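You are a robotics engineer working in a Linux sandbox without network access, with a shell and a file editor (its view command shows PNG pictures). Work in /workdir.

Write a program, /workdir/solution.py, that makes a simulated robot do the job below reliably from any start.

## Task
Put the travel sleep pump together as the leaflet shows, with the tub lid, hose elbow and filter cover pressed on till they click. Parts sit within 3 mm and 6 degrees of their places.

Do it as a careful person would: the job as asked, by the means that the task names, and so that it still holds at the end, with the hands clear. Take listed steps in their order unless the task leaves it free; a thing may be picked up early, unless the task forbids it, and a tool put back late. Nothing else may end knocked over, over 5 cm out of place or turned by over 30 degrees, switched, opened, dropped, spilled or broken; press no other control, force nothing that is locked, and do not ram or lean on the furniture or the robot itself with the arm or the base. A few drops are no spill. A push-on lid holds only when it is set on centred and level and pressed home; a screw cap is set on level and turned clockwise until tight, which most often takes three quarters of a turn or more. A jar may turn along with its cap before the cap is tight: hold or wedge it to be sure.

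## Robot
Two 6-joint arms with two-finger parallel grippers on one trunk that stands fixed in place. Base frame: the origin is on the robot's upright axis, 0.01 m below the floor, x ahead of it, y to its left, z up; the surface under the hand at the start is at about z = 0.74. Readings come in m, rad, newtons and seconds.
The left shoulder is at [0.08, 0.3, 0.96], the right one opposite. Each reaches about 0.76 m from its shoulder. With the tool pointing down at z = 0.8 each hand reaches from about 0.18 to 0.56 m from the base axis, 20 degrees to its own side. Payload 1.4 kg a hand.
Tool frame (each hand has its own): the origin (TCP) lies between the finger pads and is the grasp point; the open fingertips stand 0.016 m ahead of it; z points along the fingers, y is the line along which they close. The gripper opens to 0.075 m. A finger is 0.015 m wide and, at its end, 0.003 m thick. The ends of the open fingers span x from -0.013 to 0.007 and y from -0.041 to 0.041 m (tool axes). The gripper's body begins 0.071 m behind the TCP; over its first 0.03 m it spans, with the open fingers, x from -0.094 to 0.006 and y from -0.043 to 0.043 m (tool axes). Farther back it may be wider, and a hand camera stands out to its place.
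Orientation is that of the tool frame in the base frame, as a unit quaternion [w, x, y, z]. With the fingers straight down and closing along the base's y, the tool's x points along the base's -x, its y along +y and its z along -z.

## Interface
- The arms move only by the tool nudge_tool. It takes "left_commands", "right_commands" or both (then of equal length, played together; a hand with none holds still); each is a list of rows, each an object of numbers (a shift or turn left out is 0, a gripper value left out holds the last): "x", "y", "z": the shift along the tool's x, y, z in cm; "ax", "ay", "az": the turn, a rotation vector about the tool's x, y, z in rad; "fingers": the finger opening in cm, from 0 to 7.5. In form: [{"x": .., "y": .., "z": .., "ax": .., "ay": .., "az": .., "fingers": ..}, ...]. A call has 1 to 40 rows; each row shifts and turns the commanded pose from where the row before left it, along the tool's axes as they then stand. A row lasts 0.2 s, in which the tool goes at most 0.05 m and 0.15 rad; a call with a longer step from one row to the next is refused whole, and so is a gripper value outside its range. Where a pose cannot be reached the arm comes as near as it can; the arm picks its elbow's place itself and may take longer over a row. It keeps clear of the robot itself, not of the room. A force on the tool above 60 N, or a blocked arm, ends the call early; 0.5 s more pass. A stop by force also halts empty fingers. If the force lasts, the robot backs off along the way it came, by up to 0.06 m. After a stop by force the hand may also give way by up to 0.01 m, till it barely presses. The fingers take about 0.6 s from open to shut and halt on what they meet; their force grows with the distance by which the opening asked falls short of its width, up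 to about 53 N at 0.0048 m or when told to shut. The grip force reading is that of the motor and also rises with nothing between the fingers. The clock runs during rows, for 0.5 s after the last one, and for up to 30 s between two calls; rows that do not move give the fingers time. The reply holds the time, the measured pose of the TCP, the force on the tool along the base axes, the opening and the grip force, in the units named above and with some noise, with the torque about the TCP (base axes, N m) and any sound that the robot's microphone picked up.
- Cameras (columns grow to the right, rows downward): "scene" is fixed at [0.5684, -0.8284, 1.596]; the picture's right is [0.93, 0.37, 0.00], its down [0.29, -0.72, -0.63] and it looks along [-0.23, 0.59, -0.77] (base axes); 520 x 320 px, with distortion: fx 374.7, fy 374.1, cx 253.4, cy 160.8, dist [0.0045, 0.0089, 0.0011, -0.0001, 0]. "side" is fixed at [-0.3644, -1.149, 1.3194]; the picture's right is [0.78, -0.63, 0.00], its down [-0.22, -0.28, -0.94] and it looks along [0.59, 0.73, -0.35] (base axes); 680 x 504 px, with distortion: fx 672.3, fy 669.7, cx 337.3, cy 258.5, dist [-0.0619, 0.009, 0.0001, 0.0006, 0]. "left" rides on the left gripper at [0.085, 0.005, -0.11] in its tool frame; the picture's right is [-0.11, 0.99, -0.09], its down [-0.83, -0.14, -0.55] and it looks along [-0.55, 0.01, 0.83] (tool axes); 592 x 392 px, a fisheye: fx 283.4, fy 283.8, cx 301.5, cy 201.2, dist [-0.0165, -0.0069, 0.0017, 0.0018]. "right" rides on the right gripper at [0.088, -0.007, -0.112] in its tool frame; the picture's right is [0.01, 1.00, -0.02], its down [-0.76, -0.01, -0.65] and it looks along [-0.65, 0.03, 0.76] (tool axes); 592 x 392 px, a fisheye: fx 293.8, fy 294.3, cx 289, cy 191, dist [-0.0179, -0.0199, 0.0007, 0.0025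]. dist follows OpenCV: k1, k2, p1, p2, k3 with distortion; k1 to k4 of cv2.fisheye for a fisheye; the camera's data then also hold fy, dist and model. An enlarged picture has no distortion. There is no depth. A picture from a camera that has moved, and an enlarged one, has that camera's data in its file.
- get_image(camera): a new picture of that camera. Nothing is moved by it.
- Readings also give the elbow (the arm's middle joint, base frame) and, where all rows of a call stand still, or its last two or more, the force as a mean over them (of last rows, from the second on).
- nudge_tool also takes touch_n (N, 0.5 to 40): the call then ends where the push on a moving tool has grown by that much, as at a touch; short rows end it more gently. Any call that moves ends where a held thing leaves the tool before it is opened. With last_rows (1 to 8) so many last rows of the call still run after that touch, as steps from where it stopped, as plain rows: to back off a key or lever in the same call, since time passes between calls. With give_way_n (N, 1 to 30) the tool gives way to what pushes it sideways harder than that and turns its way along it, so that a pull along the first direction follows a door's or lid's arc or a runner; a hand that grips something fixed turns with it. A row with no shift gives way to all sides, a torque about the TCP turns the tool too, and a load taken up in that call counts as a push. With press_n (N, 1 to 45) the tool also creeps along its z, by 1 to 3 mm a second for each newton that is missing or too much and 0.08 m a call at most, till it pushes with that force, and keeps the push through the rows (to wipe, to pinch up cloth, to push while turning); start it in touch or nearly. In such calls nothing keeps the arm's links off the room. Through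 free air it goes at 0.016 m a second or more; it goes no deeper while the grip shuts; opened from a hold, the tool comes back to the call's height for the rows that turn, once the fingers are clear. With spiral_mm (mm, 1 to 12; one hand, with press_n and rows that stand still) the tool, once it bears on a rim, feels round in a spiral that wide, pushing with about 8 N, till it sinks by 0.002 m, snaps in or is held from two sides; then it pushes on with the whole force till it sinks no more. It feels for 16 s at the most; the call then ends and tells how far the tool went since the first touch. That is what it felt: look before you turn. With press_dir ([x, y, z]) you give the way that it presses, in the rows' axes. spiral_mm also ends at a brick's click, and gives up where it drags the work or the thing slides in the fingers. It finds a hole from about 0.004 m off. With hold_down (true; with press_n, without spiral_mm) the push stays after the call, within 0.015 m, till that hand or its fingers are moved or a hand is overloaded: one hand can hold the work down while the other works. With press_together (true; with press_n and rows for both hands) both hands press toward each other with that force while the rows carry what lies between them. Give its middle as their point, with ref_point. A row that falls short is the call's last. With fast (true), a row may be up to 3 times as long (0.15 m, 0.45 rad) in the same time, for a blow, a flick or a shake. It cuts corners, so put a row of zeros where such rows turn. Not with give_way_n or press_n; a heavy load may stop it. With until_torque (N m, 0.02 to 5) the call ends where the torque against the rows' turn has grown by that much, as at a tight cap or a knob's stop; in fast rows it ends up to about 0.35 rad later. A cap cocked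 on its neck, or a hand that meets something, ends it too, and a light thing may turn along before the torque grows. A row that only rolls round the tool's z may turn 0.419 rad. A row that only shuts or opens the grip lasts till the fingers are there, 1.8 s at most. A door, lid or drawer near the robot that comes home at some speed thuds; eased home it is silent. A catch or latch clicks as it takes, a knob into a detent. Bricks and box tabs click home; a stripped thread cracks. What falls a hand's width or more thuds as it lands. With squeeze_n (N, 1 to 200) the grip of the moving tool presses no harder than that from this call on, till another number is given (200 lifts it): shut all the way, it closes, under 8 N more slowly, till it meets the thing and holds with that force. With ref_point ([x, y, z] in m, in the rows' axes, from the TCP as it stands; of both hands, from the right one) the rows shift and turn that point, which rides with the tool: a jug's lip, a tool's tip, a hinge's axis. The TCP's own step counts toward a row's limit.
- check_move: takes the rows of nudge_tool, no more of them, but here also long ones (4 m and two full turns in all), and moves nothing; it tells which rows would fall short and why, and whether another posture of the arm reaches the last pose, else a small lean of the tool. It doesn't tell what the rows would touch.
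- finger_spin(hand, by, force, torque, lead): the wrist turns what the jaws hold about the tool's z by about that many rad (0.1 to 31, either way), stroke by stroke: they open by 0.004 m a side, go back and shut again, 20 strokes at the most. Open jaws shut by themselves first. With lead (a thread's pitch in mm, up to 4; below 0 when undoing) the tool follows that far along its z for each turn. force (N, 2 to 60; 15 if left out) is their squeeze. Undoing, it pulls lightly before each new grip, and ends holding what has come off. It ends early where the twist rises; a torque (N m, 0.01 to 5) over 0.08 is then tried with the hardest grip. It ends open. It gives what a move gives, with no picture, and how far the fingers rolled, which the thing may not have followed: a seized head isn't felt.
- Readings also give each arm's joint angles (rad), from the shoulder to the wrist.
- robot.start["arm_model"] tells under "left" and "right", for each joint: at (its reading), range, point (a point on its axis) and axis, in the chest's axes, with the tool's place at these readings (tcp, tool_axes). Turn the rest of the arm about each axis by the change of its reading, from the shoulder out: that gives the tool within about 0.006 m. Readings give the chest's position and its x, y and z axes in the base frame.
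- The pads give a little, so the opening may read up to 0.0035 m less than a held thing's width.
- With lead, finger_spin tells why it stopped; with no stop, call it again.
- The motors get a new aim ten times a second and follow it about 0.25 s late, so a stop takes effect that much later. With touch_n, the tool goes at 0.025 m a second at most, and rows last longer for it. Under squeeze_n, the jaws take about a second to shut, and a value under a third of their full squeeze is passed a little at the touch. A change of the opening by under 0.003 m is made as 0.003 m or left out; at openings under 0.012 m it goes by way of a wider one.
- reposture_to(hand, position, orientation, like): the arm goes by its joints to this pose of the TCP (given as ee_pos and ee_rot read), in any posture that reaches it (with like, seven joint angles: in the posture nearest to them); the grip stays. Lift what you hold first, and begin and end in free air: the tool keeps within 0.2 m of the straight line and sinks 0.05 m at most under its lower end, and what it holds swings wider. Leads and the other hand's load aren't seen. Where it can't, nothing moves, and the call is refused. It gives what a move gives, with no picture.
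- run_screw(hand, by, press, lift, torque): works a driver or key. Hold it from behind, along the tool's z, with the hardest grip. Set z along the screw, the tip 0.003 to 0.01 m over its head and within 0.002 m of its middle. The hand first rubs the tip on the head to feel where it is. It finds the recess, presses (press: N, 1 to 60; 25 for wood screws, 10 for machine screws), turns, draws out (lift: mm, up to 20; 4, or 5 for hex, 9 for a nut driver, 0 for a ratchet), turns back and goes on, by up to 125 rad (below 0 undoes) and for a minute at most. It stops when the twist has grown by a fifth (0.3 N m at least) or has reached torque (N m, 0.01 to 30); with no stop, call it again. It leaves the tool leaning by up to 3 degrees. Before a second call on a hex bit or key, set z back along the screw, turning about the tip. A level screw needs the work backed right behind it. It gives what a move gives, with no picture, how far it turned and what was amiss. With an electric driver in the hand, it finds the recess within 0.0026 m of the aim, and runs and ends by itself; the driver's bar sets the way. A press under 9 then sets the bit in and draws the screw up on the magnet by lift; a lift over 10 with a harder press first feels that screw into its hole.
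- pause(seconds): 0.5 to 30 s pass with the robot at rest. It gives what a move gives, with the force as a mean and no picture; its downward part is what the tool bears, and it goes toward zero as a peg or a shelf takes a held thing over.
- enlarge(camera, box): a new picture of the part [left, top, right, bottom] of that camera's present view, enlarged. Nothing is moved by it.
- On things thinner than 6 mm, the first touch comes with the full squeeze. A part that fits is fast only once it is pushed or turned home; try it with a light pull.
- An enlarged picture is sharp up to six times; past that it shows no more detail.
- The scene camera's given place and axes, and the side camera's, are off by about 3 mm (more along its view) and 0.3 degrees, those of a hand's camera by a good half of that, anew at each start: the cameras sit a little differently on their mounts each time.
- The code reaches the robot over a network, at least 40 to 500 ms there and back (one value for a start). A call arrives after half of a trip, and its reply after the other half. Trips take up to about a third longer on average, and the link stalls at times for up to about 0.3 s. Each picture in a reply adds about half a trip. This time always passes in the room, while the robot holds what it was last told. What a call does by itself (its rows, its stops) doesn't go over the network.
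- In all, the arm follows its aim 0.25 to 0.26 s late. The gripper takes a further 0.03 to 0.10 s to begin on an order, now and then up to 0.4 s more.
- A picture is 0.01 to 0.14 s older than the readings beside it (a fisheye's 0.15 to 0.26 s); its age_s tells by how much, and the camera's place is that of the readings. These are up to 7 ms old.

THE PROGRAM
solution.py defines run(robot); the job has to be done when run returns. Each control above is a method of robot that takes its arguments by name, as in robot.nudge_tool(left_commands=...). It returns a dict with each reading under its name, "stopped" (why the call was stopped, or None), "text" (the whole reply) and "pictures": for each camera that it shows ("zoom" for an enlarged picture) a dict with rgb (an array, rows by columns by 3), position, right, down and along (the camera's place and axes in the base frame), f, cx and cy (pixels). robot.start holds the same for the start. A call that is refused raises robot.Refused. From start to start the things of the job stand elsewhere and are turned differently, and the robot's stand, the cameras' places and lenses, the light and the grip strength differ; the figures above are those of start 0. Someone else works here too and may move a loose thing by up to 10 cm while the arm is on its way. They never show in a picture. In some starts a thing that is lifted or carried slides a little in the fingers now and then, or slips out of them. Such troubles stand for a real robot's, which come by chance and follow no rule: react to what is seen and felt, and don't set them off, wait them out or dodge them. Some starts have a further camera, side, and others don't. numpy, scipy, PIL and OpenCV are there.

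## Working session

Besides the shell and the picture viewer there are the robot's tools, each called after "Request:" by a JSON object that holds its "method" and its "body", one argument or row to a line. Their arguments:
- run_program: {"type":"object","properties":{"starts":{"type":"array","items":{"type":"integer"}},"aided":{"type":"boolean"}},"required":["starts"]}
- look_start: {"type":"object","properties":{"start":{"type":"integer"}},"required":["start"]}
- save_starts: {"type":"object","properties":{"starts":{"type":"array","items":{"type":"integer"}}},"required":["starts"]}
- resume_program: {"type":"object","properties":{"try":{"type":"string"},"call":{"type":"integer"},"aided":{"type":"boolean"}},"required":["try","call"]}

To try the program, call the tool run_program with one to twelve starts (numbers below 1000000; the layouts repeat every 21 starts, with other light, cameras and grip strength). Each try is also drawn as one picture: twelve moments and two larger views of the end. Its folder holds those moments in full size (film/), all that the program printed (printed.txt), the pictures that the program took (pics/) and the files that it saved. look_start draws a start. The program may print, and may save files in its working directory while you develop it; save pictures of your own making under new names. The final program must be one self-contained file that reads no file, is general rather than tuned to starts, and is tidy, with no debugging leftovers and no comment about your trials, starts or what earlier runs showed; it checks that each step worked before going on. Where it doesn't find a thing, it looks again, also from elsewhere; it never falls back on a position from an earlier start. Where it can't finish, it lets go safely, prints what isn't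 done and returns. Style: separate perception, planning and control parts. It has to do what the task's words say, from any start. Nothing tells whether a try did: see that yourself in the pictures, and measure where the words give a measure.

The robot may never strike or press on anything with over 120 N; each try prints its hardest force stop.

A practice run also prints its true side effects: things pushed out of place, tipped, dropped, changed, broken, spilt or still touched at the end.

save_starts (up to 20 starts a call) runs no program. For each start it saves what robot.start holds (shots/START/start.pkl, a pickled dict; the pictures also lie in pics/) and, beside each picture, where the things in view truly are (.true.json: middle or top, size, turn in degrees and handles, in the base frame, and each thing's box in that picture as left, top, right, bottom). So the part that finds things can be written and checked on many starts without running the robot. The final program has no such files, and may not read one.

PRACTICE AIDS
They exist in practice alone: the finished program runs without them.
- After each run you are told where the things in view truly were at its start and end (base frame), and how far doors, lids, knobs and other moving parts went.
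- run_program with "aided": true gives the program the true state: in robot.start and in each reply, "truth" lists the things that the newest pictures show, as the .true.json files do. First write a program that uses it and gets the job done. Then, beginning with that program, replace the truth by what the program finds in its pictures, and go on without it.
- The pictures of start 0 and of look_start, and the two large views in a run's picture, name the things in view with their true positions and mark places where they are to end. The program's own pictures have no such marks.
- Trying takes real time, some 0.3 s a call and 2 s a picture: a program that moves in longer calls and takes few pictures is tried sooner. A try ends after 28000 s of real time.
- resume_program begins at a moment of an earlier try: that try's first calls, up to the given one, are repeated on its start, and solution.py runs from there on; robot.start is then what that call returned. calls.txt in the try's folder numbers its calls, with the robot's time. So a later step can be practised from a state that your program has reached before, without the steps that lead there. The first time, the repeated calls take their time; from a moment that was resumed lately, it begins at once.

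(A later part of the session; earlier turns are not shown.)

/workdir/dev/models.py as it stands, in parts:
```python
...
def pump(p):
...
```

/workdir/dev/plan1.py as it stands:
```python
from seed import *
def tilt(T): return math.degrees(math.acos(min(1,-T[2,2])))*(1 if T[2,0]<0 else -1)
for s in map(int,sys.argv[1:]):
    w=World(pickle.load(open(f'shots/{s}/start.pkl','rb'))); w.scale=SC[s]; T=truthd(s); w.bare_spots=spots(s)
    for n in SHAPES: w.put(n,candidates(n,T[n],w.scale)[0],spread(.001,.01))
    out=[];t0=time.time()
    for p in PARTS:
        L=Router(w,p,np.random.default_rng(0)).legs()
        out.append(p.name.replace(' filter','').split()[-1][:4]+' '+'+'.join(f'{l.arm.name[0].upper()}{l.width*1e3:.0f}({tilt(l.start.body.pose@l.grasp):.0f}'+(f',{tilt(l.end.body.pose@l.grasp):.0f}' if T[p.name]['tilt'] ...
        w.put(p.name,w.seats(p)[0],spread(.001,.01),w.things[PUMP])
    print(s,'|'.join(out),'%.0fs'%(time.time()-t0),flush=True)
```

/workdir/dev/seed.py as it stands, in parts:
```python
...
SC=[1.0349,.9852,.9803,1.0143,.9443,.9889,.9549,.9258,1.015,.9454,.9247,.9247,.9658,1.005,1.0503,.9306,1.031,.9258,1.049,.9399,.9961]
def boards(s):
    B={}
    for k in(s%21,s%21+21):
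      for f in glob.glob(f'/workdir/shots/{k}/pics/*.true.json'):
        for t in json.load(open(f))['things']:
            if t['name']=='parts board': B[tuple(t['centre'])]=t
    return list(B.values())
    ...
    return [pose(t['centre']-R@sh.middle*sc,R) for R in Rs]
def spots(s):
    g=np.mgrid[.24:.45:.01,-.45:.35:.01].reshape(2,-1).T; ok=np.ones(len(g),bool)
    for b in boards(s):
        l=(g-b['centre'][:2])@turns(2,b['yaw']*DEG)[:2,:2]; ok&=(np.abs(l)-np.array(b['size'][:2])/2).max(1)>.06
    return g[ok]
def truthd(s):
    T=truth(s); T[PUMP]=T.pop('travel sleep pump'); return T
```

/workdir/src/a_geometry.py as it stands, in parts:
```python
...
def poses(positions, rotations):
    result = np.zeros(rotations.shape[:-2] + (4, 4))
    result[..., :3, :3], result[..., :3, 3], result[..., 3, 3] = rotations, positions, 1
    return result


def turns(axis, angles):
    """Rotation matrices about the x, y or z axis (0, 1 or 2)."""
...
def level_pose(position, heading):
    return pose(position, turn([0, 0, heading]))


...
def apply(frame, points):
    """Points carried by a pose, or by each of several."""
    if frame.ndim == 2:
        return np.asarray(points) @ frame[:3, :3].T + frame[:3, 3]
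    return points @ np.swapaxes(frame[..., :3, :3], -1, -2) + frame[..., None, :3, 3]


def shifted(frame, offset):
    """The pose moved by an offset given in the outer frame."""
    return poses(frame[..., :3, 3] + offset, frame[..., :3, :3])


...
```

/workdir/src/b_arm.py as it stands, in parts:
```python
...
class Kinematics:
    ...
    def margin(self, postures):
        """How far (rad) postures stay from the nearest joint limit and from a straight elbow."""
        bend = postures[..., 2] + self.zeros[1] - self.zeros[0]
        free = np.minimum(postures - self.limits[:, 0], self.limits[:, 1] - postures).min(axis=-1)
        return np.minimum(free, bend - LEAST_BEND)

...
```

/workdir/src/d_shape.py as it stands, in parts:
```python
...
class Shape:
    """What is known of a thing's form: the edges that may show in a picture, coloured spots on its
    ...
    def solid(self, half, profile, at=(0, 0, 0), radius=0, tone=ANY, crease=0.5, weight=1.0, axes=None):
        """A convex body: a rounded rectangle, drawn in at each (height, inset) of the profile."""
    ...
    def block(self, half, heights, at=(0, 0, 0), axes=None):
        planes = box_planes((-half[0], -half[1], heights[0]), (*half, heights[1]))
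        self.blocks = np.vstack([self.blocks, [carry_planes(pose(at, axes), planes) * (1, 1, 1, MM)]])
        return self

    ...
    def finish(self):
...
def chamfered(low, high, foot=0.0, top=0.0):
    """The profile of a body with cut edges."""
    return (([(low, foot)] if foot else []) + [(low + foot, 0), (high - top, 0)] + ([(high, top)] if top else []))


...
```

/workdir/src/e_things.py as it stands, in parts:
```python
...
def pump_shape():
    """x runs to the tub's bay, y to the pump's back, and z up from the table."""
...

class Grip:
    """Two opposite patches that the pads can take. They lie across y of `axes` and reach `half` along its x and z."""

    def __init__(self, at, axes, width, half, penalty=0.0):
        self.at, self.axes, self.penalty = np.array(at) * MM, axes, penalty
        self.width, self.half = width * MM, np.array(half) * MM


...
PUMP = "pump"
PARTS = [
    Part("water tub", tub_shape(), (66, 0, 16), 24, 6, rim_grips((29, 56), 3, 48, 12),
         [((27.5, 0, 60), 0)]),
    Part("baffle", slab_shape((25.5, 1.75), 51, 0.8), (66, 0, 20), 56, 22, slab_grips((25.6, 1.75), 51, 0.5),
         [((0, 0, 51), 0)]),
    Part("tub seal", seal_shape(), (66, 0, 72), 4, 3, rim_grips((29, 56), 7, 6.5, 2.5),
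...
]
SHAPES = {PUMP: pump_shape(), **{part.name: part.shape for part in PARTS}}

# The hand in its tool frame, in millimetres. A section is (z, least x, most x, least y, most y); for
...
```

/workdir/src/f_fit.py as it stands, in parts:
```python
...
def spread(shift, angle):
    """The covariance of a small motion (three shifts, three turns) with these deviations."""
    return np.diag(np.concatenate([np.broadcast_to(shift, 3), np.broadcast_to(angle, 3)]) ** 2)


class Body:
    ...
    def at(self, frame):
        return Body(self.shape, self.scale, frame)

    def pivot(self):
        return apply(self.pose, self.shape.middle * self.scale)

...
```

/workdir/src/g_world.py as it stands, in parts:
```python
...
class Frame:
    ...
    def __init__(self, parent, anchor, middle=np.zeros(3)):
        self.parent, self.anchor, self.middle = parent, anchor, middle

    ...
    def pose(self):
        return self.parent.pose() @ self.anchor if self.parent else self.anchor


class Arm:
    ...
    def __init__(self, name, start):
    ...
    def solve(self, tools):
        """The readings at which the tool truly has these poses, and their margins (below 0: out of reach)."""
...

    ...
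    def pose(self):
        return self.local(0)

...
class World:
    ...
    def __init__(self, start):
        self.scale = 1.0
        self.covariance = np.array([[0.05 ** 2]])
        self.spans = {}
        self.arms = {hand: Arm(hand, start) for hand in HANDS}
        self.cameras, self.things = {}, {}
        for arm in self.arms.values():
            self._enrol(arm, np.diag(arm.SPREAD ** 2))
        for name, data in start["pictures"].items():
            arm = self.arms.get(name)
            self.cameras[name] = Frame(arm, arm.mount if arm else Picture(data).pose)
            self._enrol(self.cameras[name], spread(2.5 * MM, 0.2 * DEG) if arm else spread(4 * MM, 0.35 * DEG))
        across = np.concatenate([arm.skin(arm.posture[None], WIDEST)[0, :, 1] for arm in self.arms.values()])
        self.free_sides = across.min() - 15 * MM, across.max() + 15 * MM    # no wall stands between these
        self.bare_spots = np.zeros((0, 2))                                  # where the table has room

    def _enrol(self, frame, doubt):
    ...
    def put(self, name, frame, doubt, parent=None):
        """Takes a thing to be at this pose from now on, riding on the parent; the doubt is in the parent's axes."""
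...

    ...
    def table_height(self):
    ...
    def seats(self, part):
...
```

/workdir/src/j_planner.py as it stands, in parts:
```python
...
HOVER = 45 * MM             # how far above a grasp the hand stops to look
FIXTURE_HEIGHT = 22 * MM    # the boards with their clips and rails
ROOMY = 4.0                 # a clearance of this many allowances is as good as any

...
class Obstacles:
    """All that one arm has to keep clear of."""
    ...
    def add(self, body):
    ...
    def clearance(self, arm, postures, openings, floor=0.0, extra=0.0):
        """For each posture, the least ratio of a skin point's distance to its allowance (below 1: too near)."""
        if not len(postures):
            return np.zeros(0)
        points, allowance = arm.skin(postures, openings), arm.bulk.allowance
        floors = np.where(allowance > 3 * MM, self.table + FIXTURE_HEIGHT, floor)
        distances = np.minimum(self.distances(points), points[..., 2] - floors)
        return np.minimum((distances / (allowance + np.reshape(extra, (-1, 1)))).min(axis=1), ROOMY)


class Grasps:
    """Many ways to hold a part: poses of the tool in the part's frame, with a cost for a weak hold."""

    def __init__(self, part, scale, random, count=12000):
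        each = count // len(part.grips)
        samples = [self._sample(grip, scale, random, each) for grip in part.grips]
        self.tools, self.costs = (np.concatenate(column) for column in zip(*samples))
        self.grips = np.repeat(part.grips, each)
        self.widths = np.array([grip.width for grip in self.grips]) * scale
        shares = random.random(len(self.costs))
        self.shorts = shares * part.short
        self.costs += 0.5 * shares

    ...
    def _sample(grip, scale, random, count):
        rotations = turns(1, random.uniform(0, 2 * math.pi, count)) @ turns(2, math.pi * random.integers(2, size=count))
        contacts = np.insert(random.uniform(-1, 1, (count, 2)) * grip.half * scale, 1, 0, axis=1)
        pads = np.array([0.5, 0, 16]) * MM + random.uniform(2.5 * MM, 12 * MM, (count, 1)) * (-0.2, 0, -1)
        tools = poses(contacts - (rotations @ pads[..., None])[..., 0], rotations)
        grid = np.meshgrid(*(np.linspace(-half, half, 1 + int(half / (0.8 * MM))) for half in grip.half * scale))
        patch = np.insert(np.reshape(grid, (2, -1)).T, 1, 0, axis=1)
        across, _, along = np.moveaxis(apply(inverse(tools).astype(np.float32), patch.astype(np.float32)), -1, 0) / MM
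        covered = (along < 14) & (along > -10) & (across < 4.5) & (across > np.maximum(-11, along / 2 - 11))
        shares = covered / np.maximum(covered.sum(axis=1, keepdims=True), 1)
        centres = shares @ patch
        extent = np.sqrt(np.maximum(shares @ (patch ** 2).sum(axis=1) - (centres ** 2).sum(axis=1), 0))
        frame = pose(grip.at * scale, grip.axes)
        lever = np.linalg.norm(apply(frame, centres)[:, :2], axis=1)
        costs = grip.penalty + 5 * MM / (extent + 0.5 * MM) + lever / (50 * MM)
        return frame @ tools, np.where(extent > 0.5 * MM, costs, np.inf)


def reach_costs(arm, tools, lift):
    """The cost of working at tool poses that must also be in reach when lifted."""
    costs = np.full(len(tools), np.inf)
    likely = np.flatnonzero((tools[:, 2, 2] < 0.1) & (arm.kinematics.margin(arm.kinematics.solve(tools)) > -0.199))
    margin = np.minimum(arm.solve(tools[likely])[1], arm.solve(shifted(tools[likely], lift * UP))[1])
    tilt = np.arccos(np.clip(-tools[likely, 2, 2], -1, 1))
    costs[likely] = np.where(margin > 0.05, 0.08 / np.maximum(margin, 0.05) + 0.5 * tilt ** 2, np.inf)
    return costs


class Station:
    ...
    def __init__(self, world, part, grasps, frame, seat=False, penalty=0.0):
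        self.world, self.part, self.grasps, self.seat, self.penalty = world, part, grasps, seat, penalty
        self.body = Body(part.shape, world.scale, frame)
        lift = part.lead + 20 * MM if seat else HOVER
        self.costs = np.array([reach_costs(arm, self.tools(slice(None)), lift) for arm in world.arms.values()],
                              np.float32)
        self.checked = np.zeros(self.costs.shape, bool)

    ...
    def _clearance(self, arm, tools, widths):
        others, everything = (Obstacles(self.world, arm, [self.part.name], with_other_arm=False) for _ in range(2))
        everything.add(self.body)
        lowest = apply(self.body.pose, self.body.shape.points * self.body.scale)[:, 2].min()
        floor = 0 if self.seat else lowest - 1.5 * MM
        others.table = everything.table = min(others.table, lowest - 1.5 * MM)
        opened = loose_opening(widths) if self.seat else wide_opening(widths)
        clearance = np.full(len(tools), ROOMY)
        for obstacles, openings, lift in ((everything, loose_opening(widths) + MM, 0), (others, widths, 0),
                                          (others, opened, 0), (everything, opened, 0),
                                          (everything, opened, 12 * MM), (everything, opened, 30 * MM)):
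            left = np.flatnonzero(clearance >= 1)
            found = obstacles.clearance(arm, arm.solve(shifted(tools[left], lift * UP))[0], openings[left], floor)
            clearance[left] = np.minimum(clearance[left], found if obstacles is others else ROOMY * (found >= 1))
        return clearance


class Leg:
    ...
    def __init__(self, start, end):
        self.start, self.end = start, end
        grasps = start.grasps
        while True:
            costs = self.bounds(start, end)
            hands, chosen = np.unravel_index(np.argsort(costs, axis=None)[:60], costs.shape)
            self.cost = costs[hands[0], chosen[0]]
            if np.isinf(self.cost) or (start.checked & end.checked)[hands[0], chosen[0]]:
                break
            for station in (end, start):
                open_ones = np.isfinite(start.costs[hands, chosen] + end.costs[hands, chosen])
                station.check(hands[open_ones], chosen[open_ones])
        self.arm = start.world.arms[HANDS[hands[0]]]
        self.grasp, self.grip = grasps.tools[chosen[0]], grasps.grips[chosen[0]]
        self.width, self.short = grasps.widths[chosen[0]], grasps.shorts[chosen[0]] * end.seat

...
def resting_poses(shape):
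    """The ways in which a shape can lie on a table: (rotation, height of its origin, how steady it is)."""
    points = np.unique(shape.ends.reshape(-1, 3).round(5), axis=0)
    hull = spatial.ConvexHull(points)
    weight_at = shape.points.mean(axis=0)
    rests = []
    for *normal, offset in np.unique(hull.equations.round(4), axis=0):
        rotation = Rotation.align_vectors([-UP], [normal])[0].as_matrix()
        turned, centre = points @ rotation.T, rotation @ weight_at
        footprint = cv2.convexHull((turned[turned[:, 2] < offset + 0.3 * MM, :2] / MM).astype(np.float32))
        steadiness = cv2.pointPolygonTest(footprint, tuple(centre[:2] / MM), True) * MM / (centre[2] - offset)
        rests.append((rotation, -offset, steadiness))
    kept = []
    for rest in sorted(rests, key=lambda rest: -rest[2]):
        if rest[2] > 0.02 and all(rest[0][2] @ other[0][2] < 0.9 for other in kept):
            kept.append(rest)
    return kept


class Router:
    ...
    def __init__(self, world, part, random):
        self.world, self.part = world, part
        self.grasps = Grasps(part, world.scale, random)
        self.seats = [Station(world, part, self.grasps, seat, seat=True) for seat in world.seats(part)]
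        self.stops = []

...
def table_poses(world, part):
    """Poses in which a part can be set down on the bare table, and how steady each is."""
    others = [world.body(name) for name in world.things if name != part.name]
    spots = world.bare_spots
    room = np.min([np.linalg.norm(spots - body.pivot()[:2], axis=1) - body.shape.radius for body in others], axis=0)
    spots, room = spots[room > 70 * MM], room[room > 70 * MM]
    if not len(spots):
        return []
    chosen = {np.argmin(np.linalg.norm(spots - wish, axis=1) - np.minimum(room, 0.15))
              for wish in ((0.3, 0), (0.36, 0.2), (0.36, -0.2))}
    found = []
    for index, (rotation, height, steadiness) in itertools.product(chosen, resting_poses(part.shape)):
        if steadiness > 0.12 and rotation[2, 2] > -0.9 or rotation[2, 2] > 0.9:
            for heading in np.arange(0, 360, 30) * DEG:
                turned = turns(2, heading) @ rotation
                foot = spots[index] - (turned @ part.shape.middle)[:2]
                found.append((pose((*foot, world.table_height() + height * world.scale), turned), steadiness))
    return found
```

View /workdir/view/a.png

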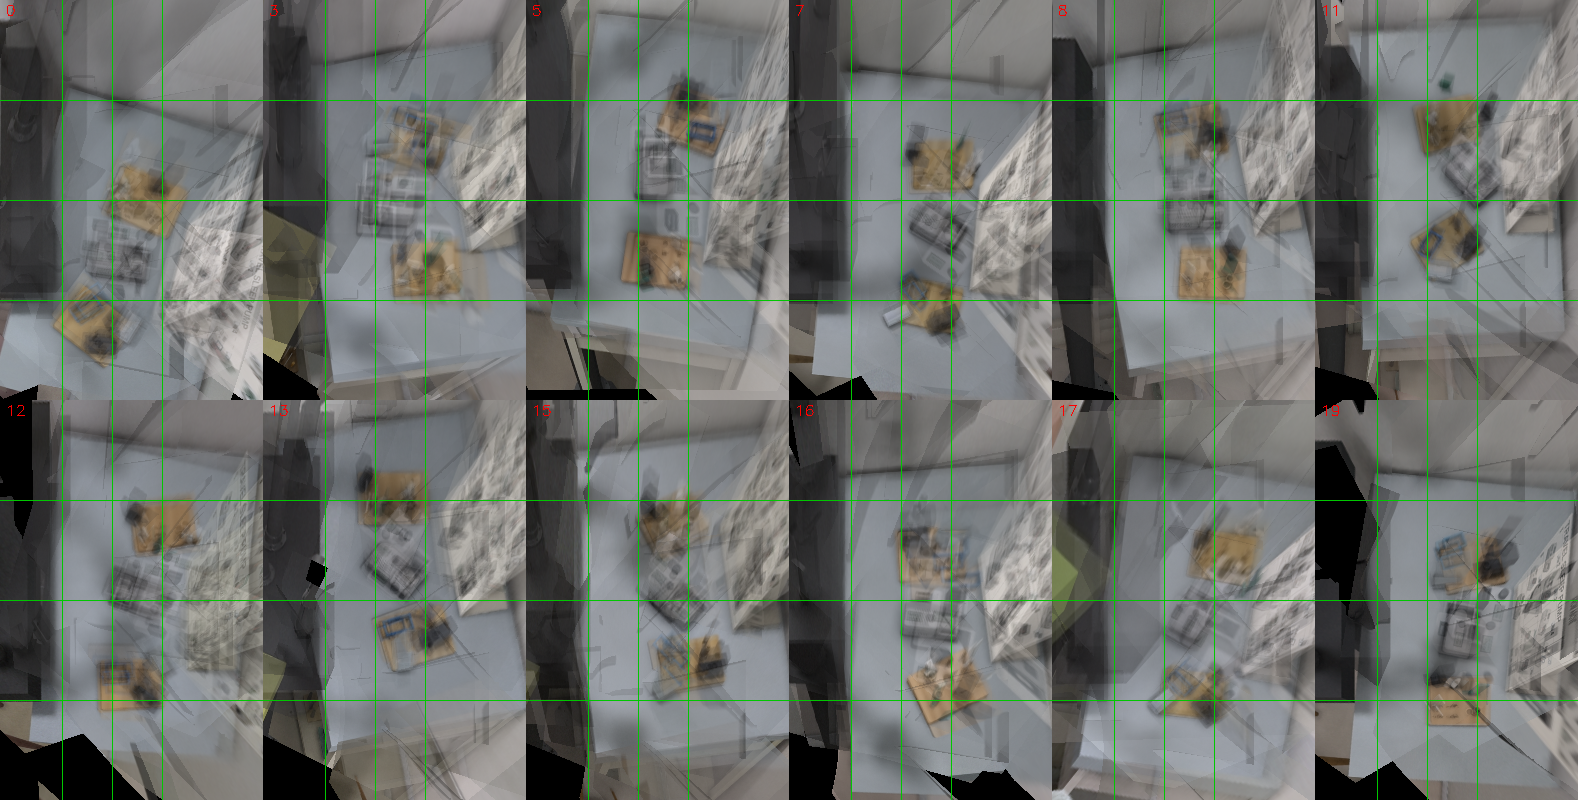

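```bash
cd /workdir && python - <<'E'
p='src/e_things.py'; s=open(p).read()
s=s.replace('''class Grip:''','''def board_shape(fixtures):
    """A parts board with its rails and clips, each given as (middle, half size, height, corner radius)."""
    shape = Shape().solid((100, 130), chamfered(0, 8), radius=10).block((97, 127), (0, 6))
    for middle, half, height, radius in fixtures:
        shape.solid(half, chamfered(8, height), (*middle, 0), radius).block(half, (0, height - 2), (*middle, 0))
    return shape.finish()


class Grip:''')
s=s.replace('''SHAPES = {PUMP: pump_shape(), **{part.name: part.shape for part in PARTS}}
''','''BOARDS = {
    "tub board": board_shape([((48, 32), (37, 4), 20, 0), ((48, 100), (37, 4), 20, 0),
                              ((-48, -26), (37, 4), 16, 0), ((-48, -96), (37, 4), 16, 0),
                              ((-75, 70), (3, 6), 22, 0), ((-24, 70), (3, 6), 22, 0)]),
    "filter board": board_shape([((45, 60), (16, 16), 18, 16), ((23, -30), (3, 10), 18, 0), ((67, -30), (3, 10), 18, 0),
                                 ((23, -88), (3, 7), 18, 0), ((67, -88), (3, 7), 18, 0)]),
}
SHAPES = {PUMP: pump_shape(), **BOARDS, **{part.name: part.shape for part in PARTS}}
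''')
open(p,'w').write(s)

p='src/g_world.py'; s=open(p).read()
s=s.replace('''        self.bare_spots = np.zeros((0, 2))                                  # where the table has room
''','')
open(p,'w').write(s)

p='src/j_planner.py'; s=open(p).read()
s=s.replace('''FIXTURE_HEIGHT = 22 * MM    # the boards with their clips and rails
''','')
s=s.replace('''        floors = np.where(allowance > 3 * MM, self.table + FIXTURE_HEIGHT, floor)
''','''        floors = np.where(allowance > 3 * MM, 0, floor)
''')
a=s.index('    def __init__(self, part, scale, random, count=12000)'); b=s.index('        grid = np.meshgrid(')
s=s[:a]+'''    def __init__(self, world, part, frames, random, count=50000):
        found = []
        for grip in part.grips:
            tools = self._sample(grip.half * world.scale, random, count // len(part.grips))
            place = pose(grip.at * world.scale, grip.axes)
            tools = tools[np.any([maybe_in_reach(arm, frame @ place @ tools)
                                  for arm in world.arms.values() for frame in frames], axis=0)]
            costs = grip.penalty + self._weakness(tools, grip.half * world.scale, place)
            holds = np.isfinite(costs)
            found.append((place @ tools[holds], costs[holds], np.full(holds.sum(), grip)))
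        self.tools, self.costs, self.grips = (np.concatenate(column) for column in zip(*found))
        self.widths = np.array([grip.width for grip in self.grips]) * world.scale

    @staticmethod
    def _sample(half, random, count):
        """Tool poses that lay a point of the pads' middle line on a point of the patch."""
        rotations = turns(1, random.uniform(0, 2 * math.pi, count)) @ turns(2, math.pi * random.integers(2, size=count))
        contacts = np.insert(random.uniform(-1, 1, (count, 2)) * half, 1, 0, axis=1)
        pads = np.array([0.5, 0, 16]) * MM + random.uniform(2.5 * MM, 12 * MM, (count, 1)) * (-0.2, 0, -1)
        return poses(contacts - (rotations @ pads[..., None])[..., 0], rotations)

    @staticmethod
    def _weakness(tools, halves, place):
        """A hold is weak where the pads cover little of the patch, or do so far from the part's axis."""
'''+s[b:]
s=s.replace("for half in grip.half * scale))","for half in halves))").replace('''        frame = pose(grip.at * scale, grip.axes)
        lever = np.linalg.norm(apply(frame, centres)[:, :2], axis=1)
        costs = grip.penalty + 5 * MM / (extent + 0.5 * MM) + lever / (50 * MM)
        return frame @ tools, np.where(extent > 0.5 * MM, costs, np.inf)
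''','''        lever = np.linalg.norm(apply(place, centres)[:, :2], axis=1)
        return np.where(extent > 0.5 * MM, 5 * MM / (extent + 0.5 * MM) + lever / (50 * MM), np.inf).astype(np.float32)


def maybe_in_reach(arm, tools):
    """A quick test that leaves the arm's errors out and is generous for it."""
    likely = tools[:, 2, 2] < 0.1
    likely[likely] = arm.kinematics.margin(arm.kinematics.solve(shifted(tools[likely], (-20 * MM, 0, 0)))) > -0.15
    return likely
''')
s=s.replace("np.flatnonzero((tools[:, 2, 2] < 0.1) & (arm.kinematics.margin(arm.kinematics.solve(tools)) > -0.199))","np.flatnonzero(maybe_in_reach(arm, tools))")
a=s.index('        self.costs = np.array([reach_costs('); b=s.index('        lowest = apply(self.body.pose')
s=s[:a]+'''        self.costs = np.float32([reach_costs(arm, frame @ grasps.tools, lift) for arm in world.arms.values()])
        self.checked = np.zeros(self.costs.shape, bool)
        self.shorts = np.zeros_like(self.costs)

    def check(self, hands, grasps):
        shares = np.array([0, 0.5, 1] if self.seat else [0])
        for hand, arm in enumerate(self.world.arms.values()):
            chosen = grasps[(hands == hand) & ~self.checked[hands, grasps]]
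            if len(chosen):
                clearance = np.array([self._clearance(arm, chosen, share * self.part.short) for share in shares])
                costs = np.where(clearance >= 1, 1.2 / np.maximum(clearance, 1), np.inf) + 0.4 * shares[:, None]
                self.costs[hand, chosen] += costs.min(axis=0)
                self.shorts[hand, chosen] = shares[costs.argmin(axis=0)] * self.part.short
                self.checked[hand, chosen] = True

    def _clearance(self, arm, chosen, short):
        body = self.body.at(shifted(self.body.pose, short * UP))
        tools, widths = body.pose @ self.grasps.tools[chosen], self.grasps.widths[chosen]
        others, everything = (Obstacles(self.world, arm, [self.part.name], with_other_arm=False) for _ in range(2))
        everything.add(body)
'''+s[b:]
s=s.replace("grasps.shorts[chosen[0]] * end.seat","float(end.shorts[hands[0], chosen[0]])")
s=s.replace("    weight_at = shape.points.mean(axis=0)\n","    weight_at = shape.middle * (0.4, 0.4, 1)\n")
s=s.replace("Grasps(part, world.scale, random)","Grasps(world, part, [world.body(part.name).pose, *world.seats(part)], random)")
s=s.replace('''    others = [world.body(name) for name in world.things if name != part.name]
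    spots = world.bare_spots
    room = np.min([np.linalg.norm(spots - body.pivot()[:2], axis=1) - body.shape.radius for body in others], axis=0)
    spots, room = spots[room > 70 * MM], room[room > 70 * MM]
    if not len(spots):
        return []
    chosen = {np.argmin(np.linalg.norm(spots - wish, axis=1) - np.minimum(room, 0.15))
''','''    pump = world.body(PUMP).pivot()
    spots = np.mgrid[max(0.26, pump[0] - 0.24):0.46:0.01, pump[1] - 0.42:pump[1] + 0.42:0.01].reshape(2, -1).T
    blocks = np.vstack([world.body(name).blocks() for name in world.things if name != part.name])
    points = np.insert(spots, 2, world.table_height() + 5 * MM, axis=1)
    room = (blocks[..., :3] @ points.T - blocks[..., 3:]).max(axis=1).min(axis=0) - part.shape.radius
    spots, room = spots[room > 15 * MM], room[room > 15 * MM]
    if not len(spots):
        return []
    chosen = {np.argmin(np.linalg.norm(spots - wish, axis=1) - 1.5 * np.minimum(room, 60 * MM))
''')
s=s.replace("for heading in np.arange(0, 360, 30) * DEG:","for heading in np.arange(0, 360, 30) * DEG:")
open(p,'w').write(s)
E
python - <<'E'
p='/workdir/dev/seed.py'; s=open(p).read()
a=s.index('def spots'); b=s.index('def truthd')
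s=s[:a]+s[b:]+'''def put_boards(w,s):
    for b in boards(s): w.put('tub board' if b['size'][2]/SC[s%21]>.02 else 'filter board',level_pose((*b['centre'][:2],b['foot_top_z'][0]),b['yaw']*DEG),spread(.002,[.001,.001,.02]))
'''
open(p,'w').write(s)
p='/workdir/dev/plan1.py'; s=open(p).read()
s=s.replace("w.bare_spots=spots(s)","put_boards(w,s)").replace("for n in SHAPES:","for n in [PUMP]+[p.name for p in PARTS]:")
s=s.replace("out.append(p.name","if len(L)!=1 or L[0].cost>4: out.append(p.name")
open(p,'w').write(s)
E
export OPENBLAS_NUM_THREADS=1;(python dev/plan1.py 0 1 2 3 4 5 6 7 8 9 10 > /tmp/a.txt 2>&1 & python dev/plan1.py 11 12 13 14 15 16 17 18 19 20 > /tmp/b.txt 2>&1; wait); cat /tmp/a.txt /tmp/b.txt
```

```text
0 elbo L49(48,-42)4.8+R28(-2,-2)1.6 65s
1 elbo L47(-6,-6)3.8+R47(51,-40)4.8 51s
2  31s
3 elbo R48(33,33)4.4+R48(-35,55)3.0 50s
4 elbo R45(-36,54)5.0+L25(-0,-0)1.7|coar L42(35)3.6+R42(17)2.5 90s
5 seal L7(24)4.3|elbo R47(48,-42)4.9+L27(9,9)1.7 41s
6  24s
7 seal R6(20)4.3|elbo |coar L41(29)3.4+R41(20)2.6 63s
8 seal L7(46)6.3|elbo L22(20,20)5.4+L48(48,-42)5.0+R48(34,34)2.3 46s
9 elbo R21(41,41)5.2+R45(-33,58)2.9|coar  63s
10 seal L6(24)4.8|elbo R44(39,-51)4.1 37s
11 seal L6(39)5.8|elbo L44(49,-41)5.1+L44(41,41)2.4 37s
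12 elbo L21(41,41)6.4+L46(-33,58)2.9|coar L42(17)3.1+R42(25)2.6 67s
13 seal L7(-23)4.5|elbo L48(51,-40)6.4+L48(19,19)2.3 55s
14 elbo  59s
15 seal R7(24)4.6|elbo L44(48,-42)5.5+R25(36,36)2.2|coar L41(54)5.5 31s
16 tub L3(41)4.5|baff L4(47)4.0|seal L60(20)3.9+R60(-19)4.1|elbo  62s
17 elbo |plea L41(27)4.0|coar L41(57)4.1 48s
18 elbo L50(52,-38)4.8+R50(26,26)2.0 39s
19 baff L3(33)6.8+R3(25)1.9|seal L7(24)4.6|elbo R45(51,-40)5.6+R25(23,23)1.8 55s
20 elbo  54s
```

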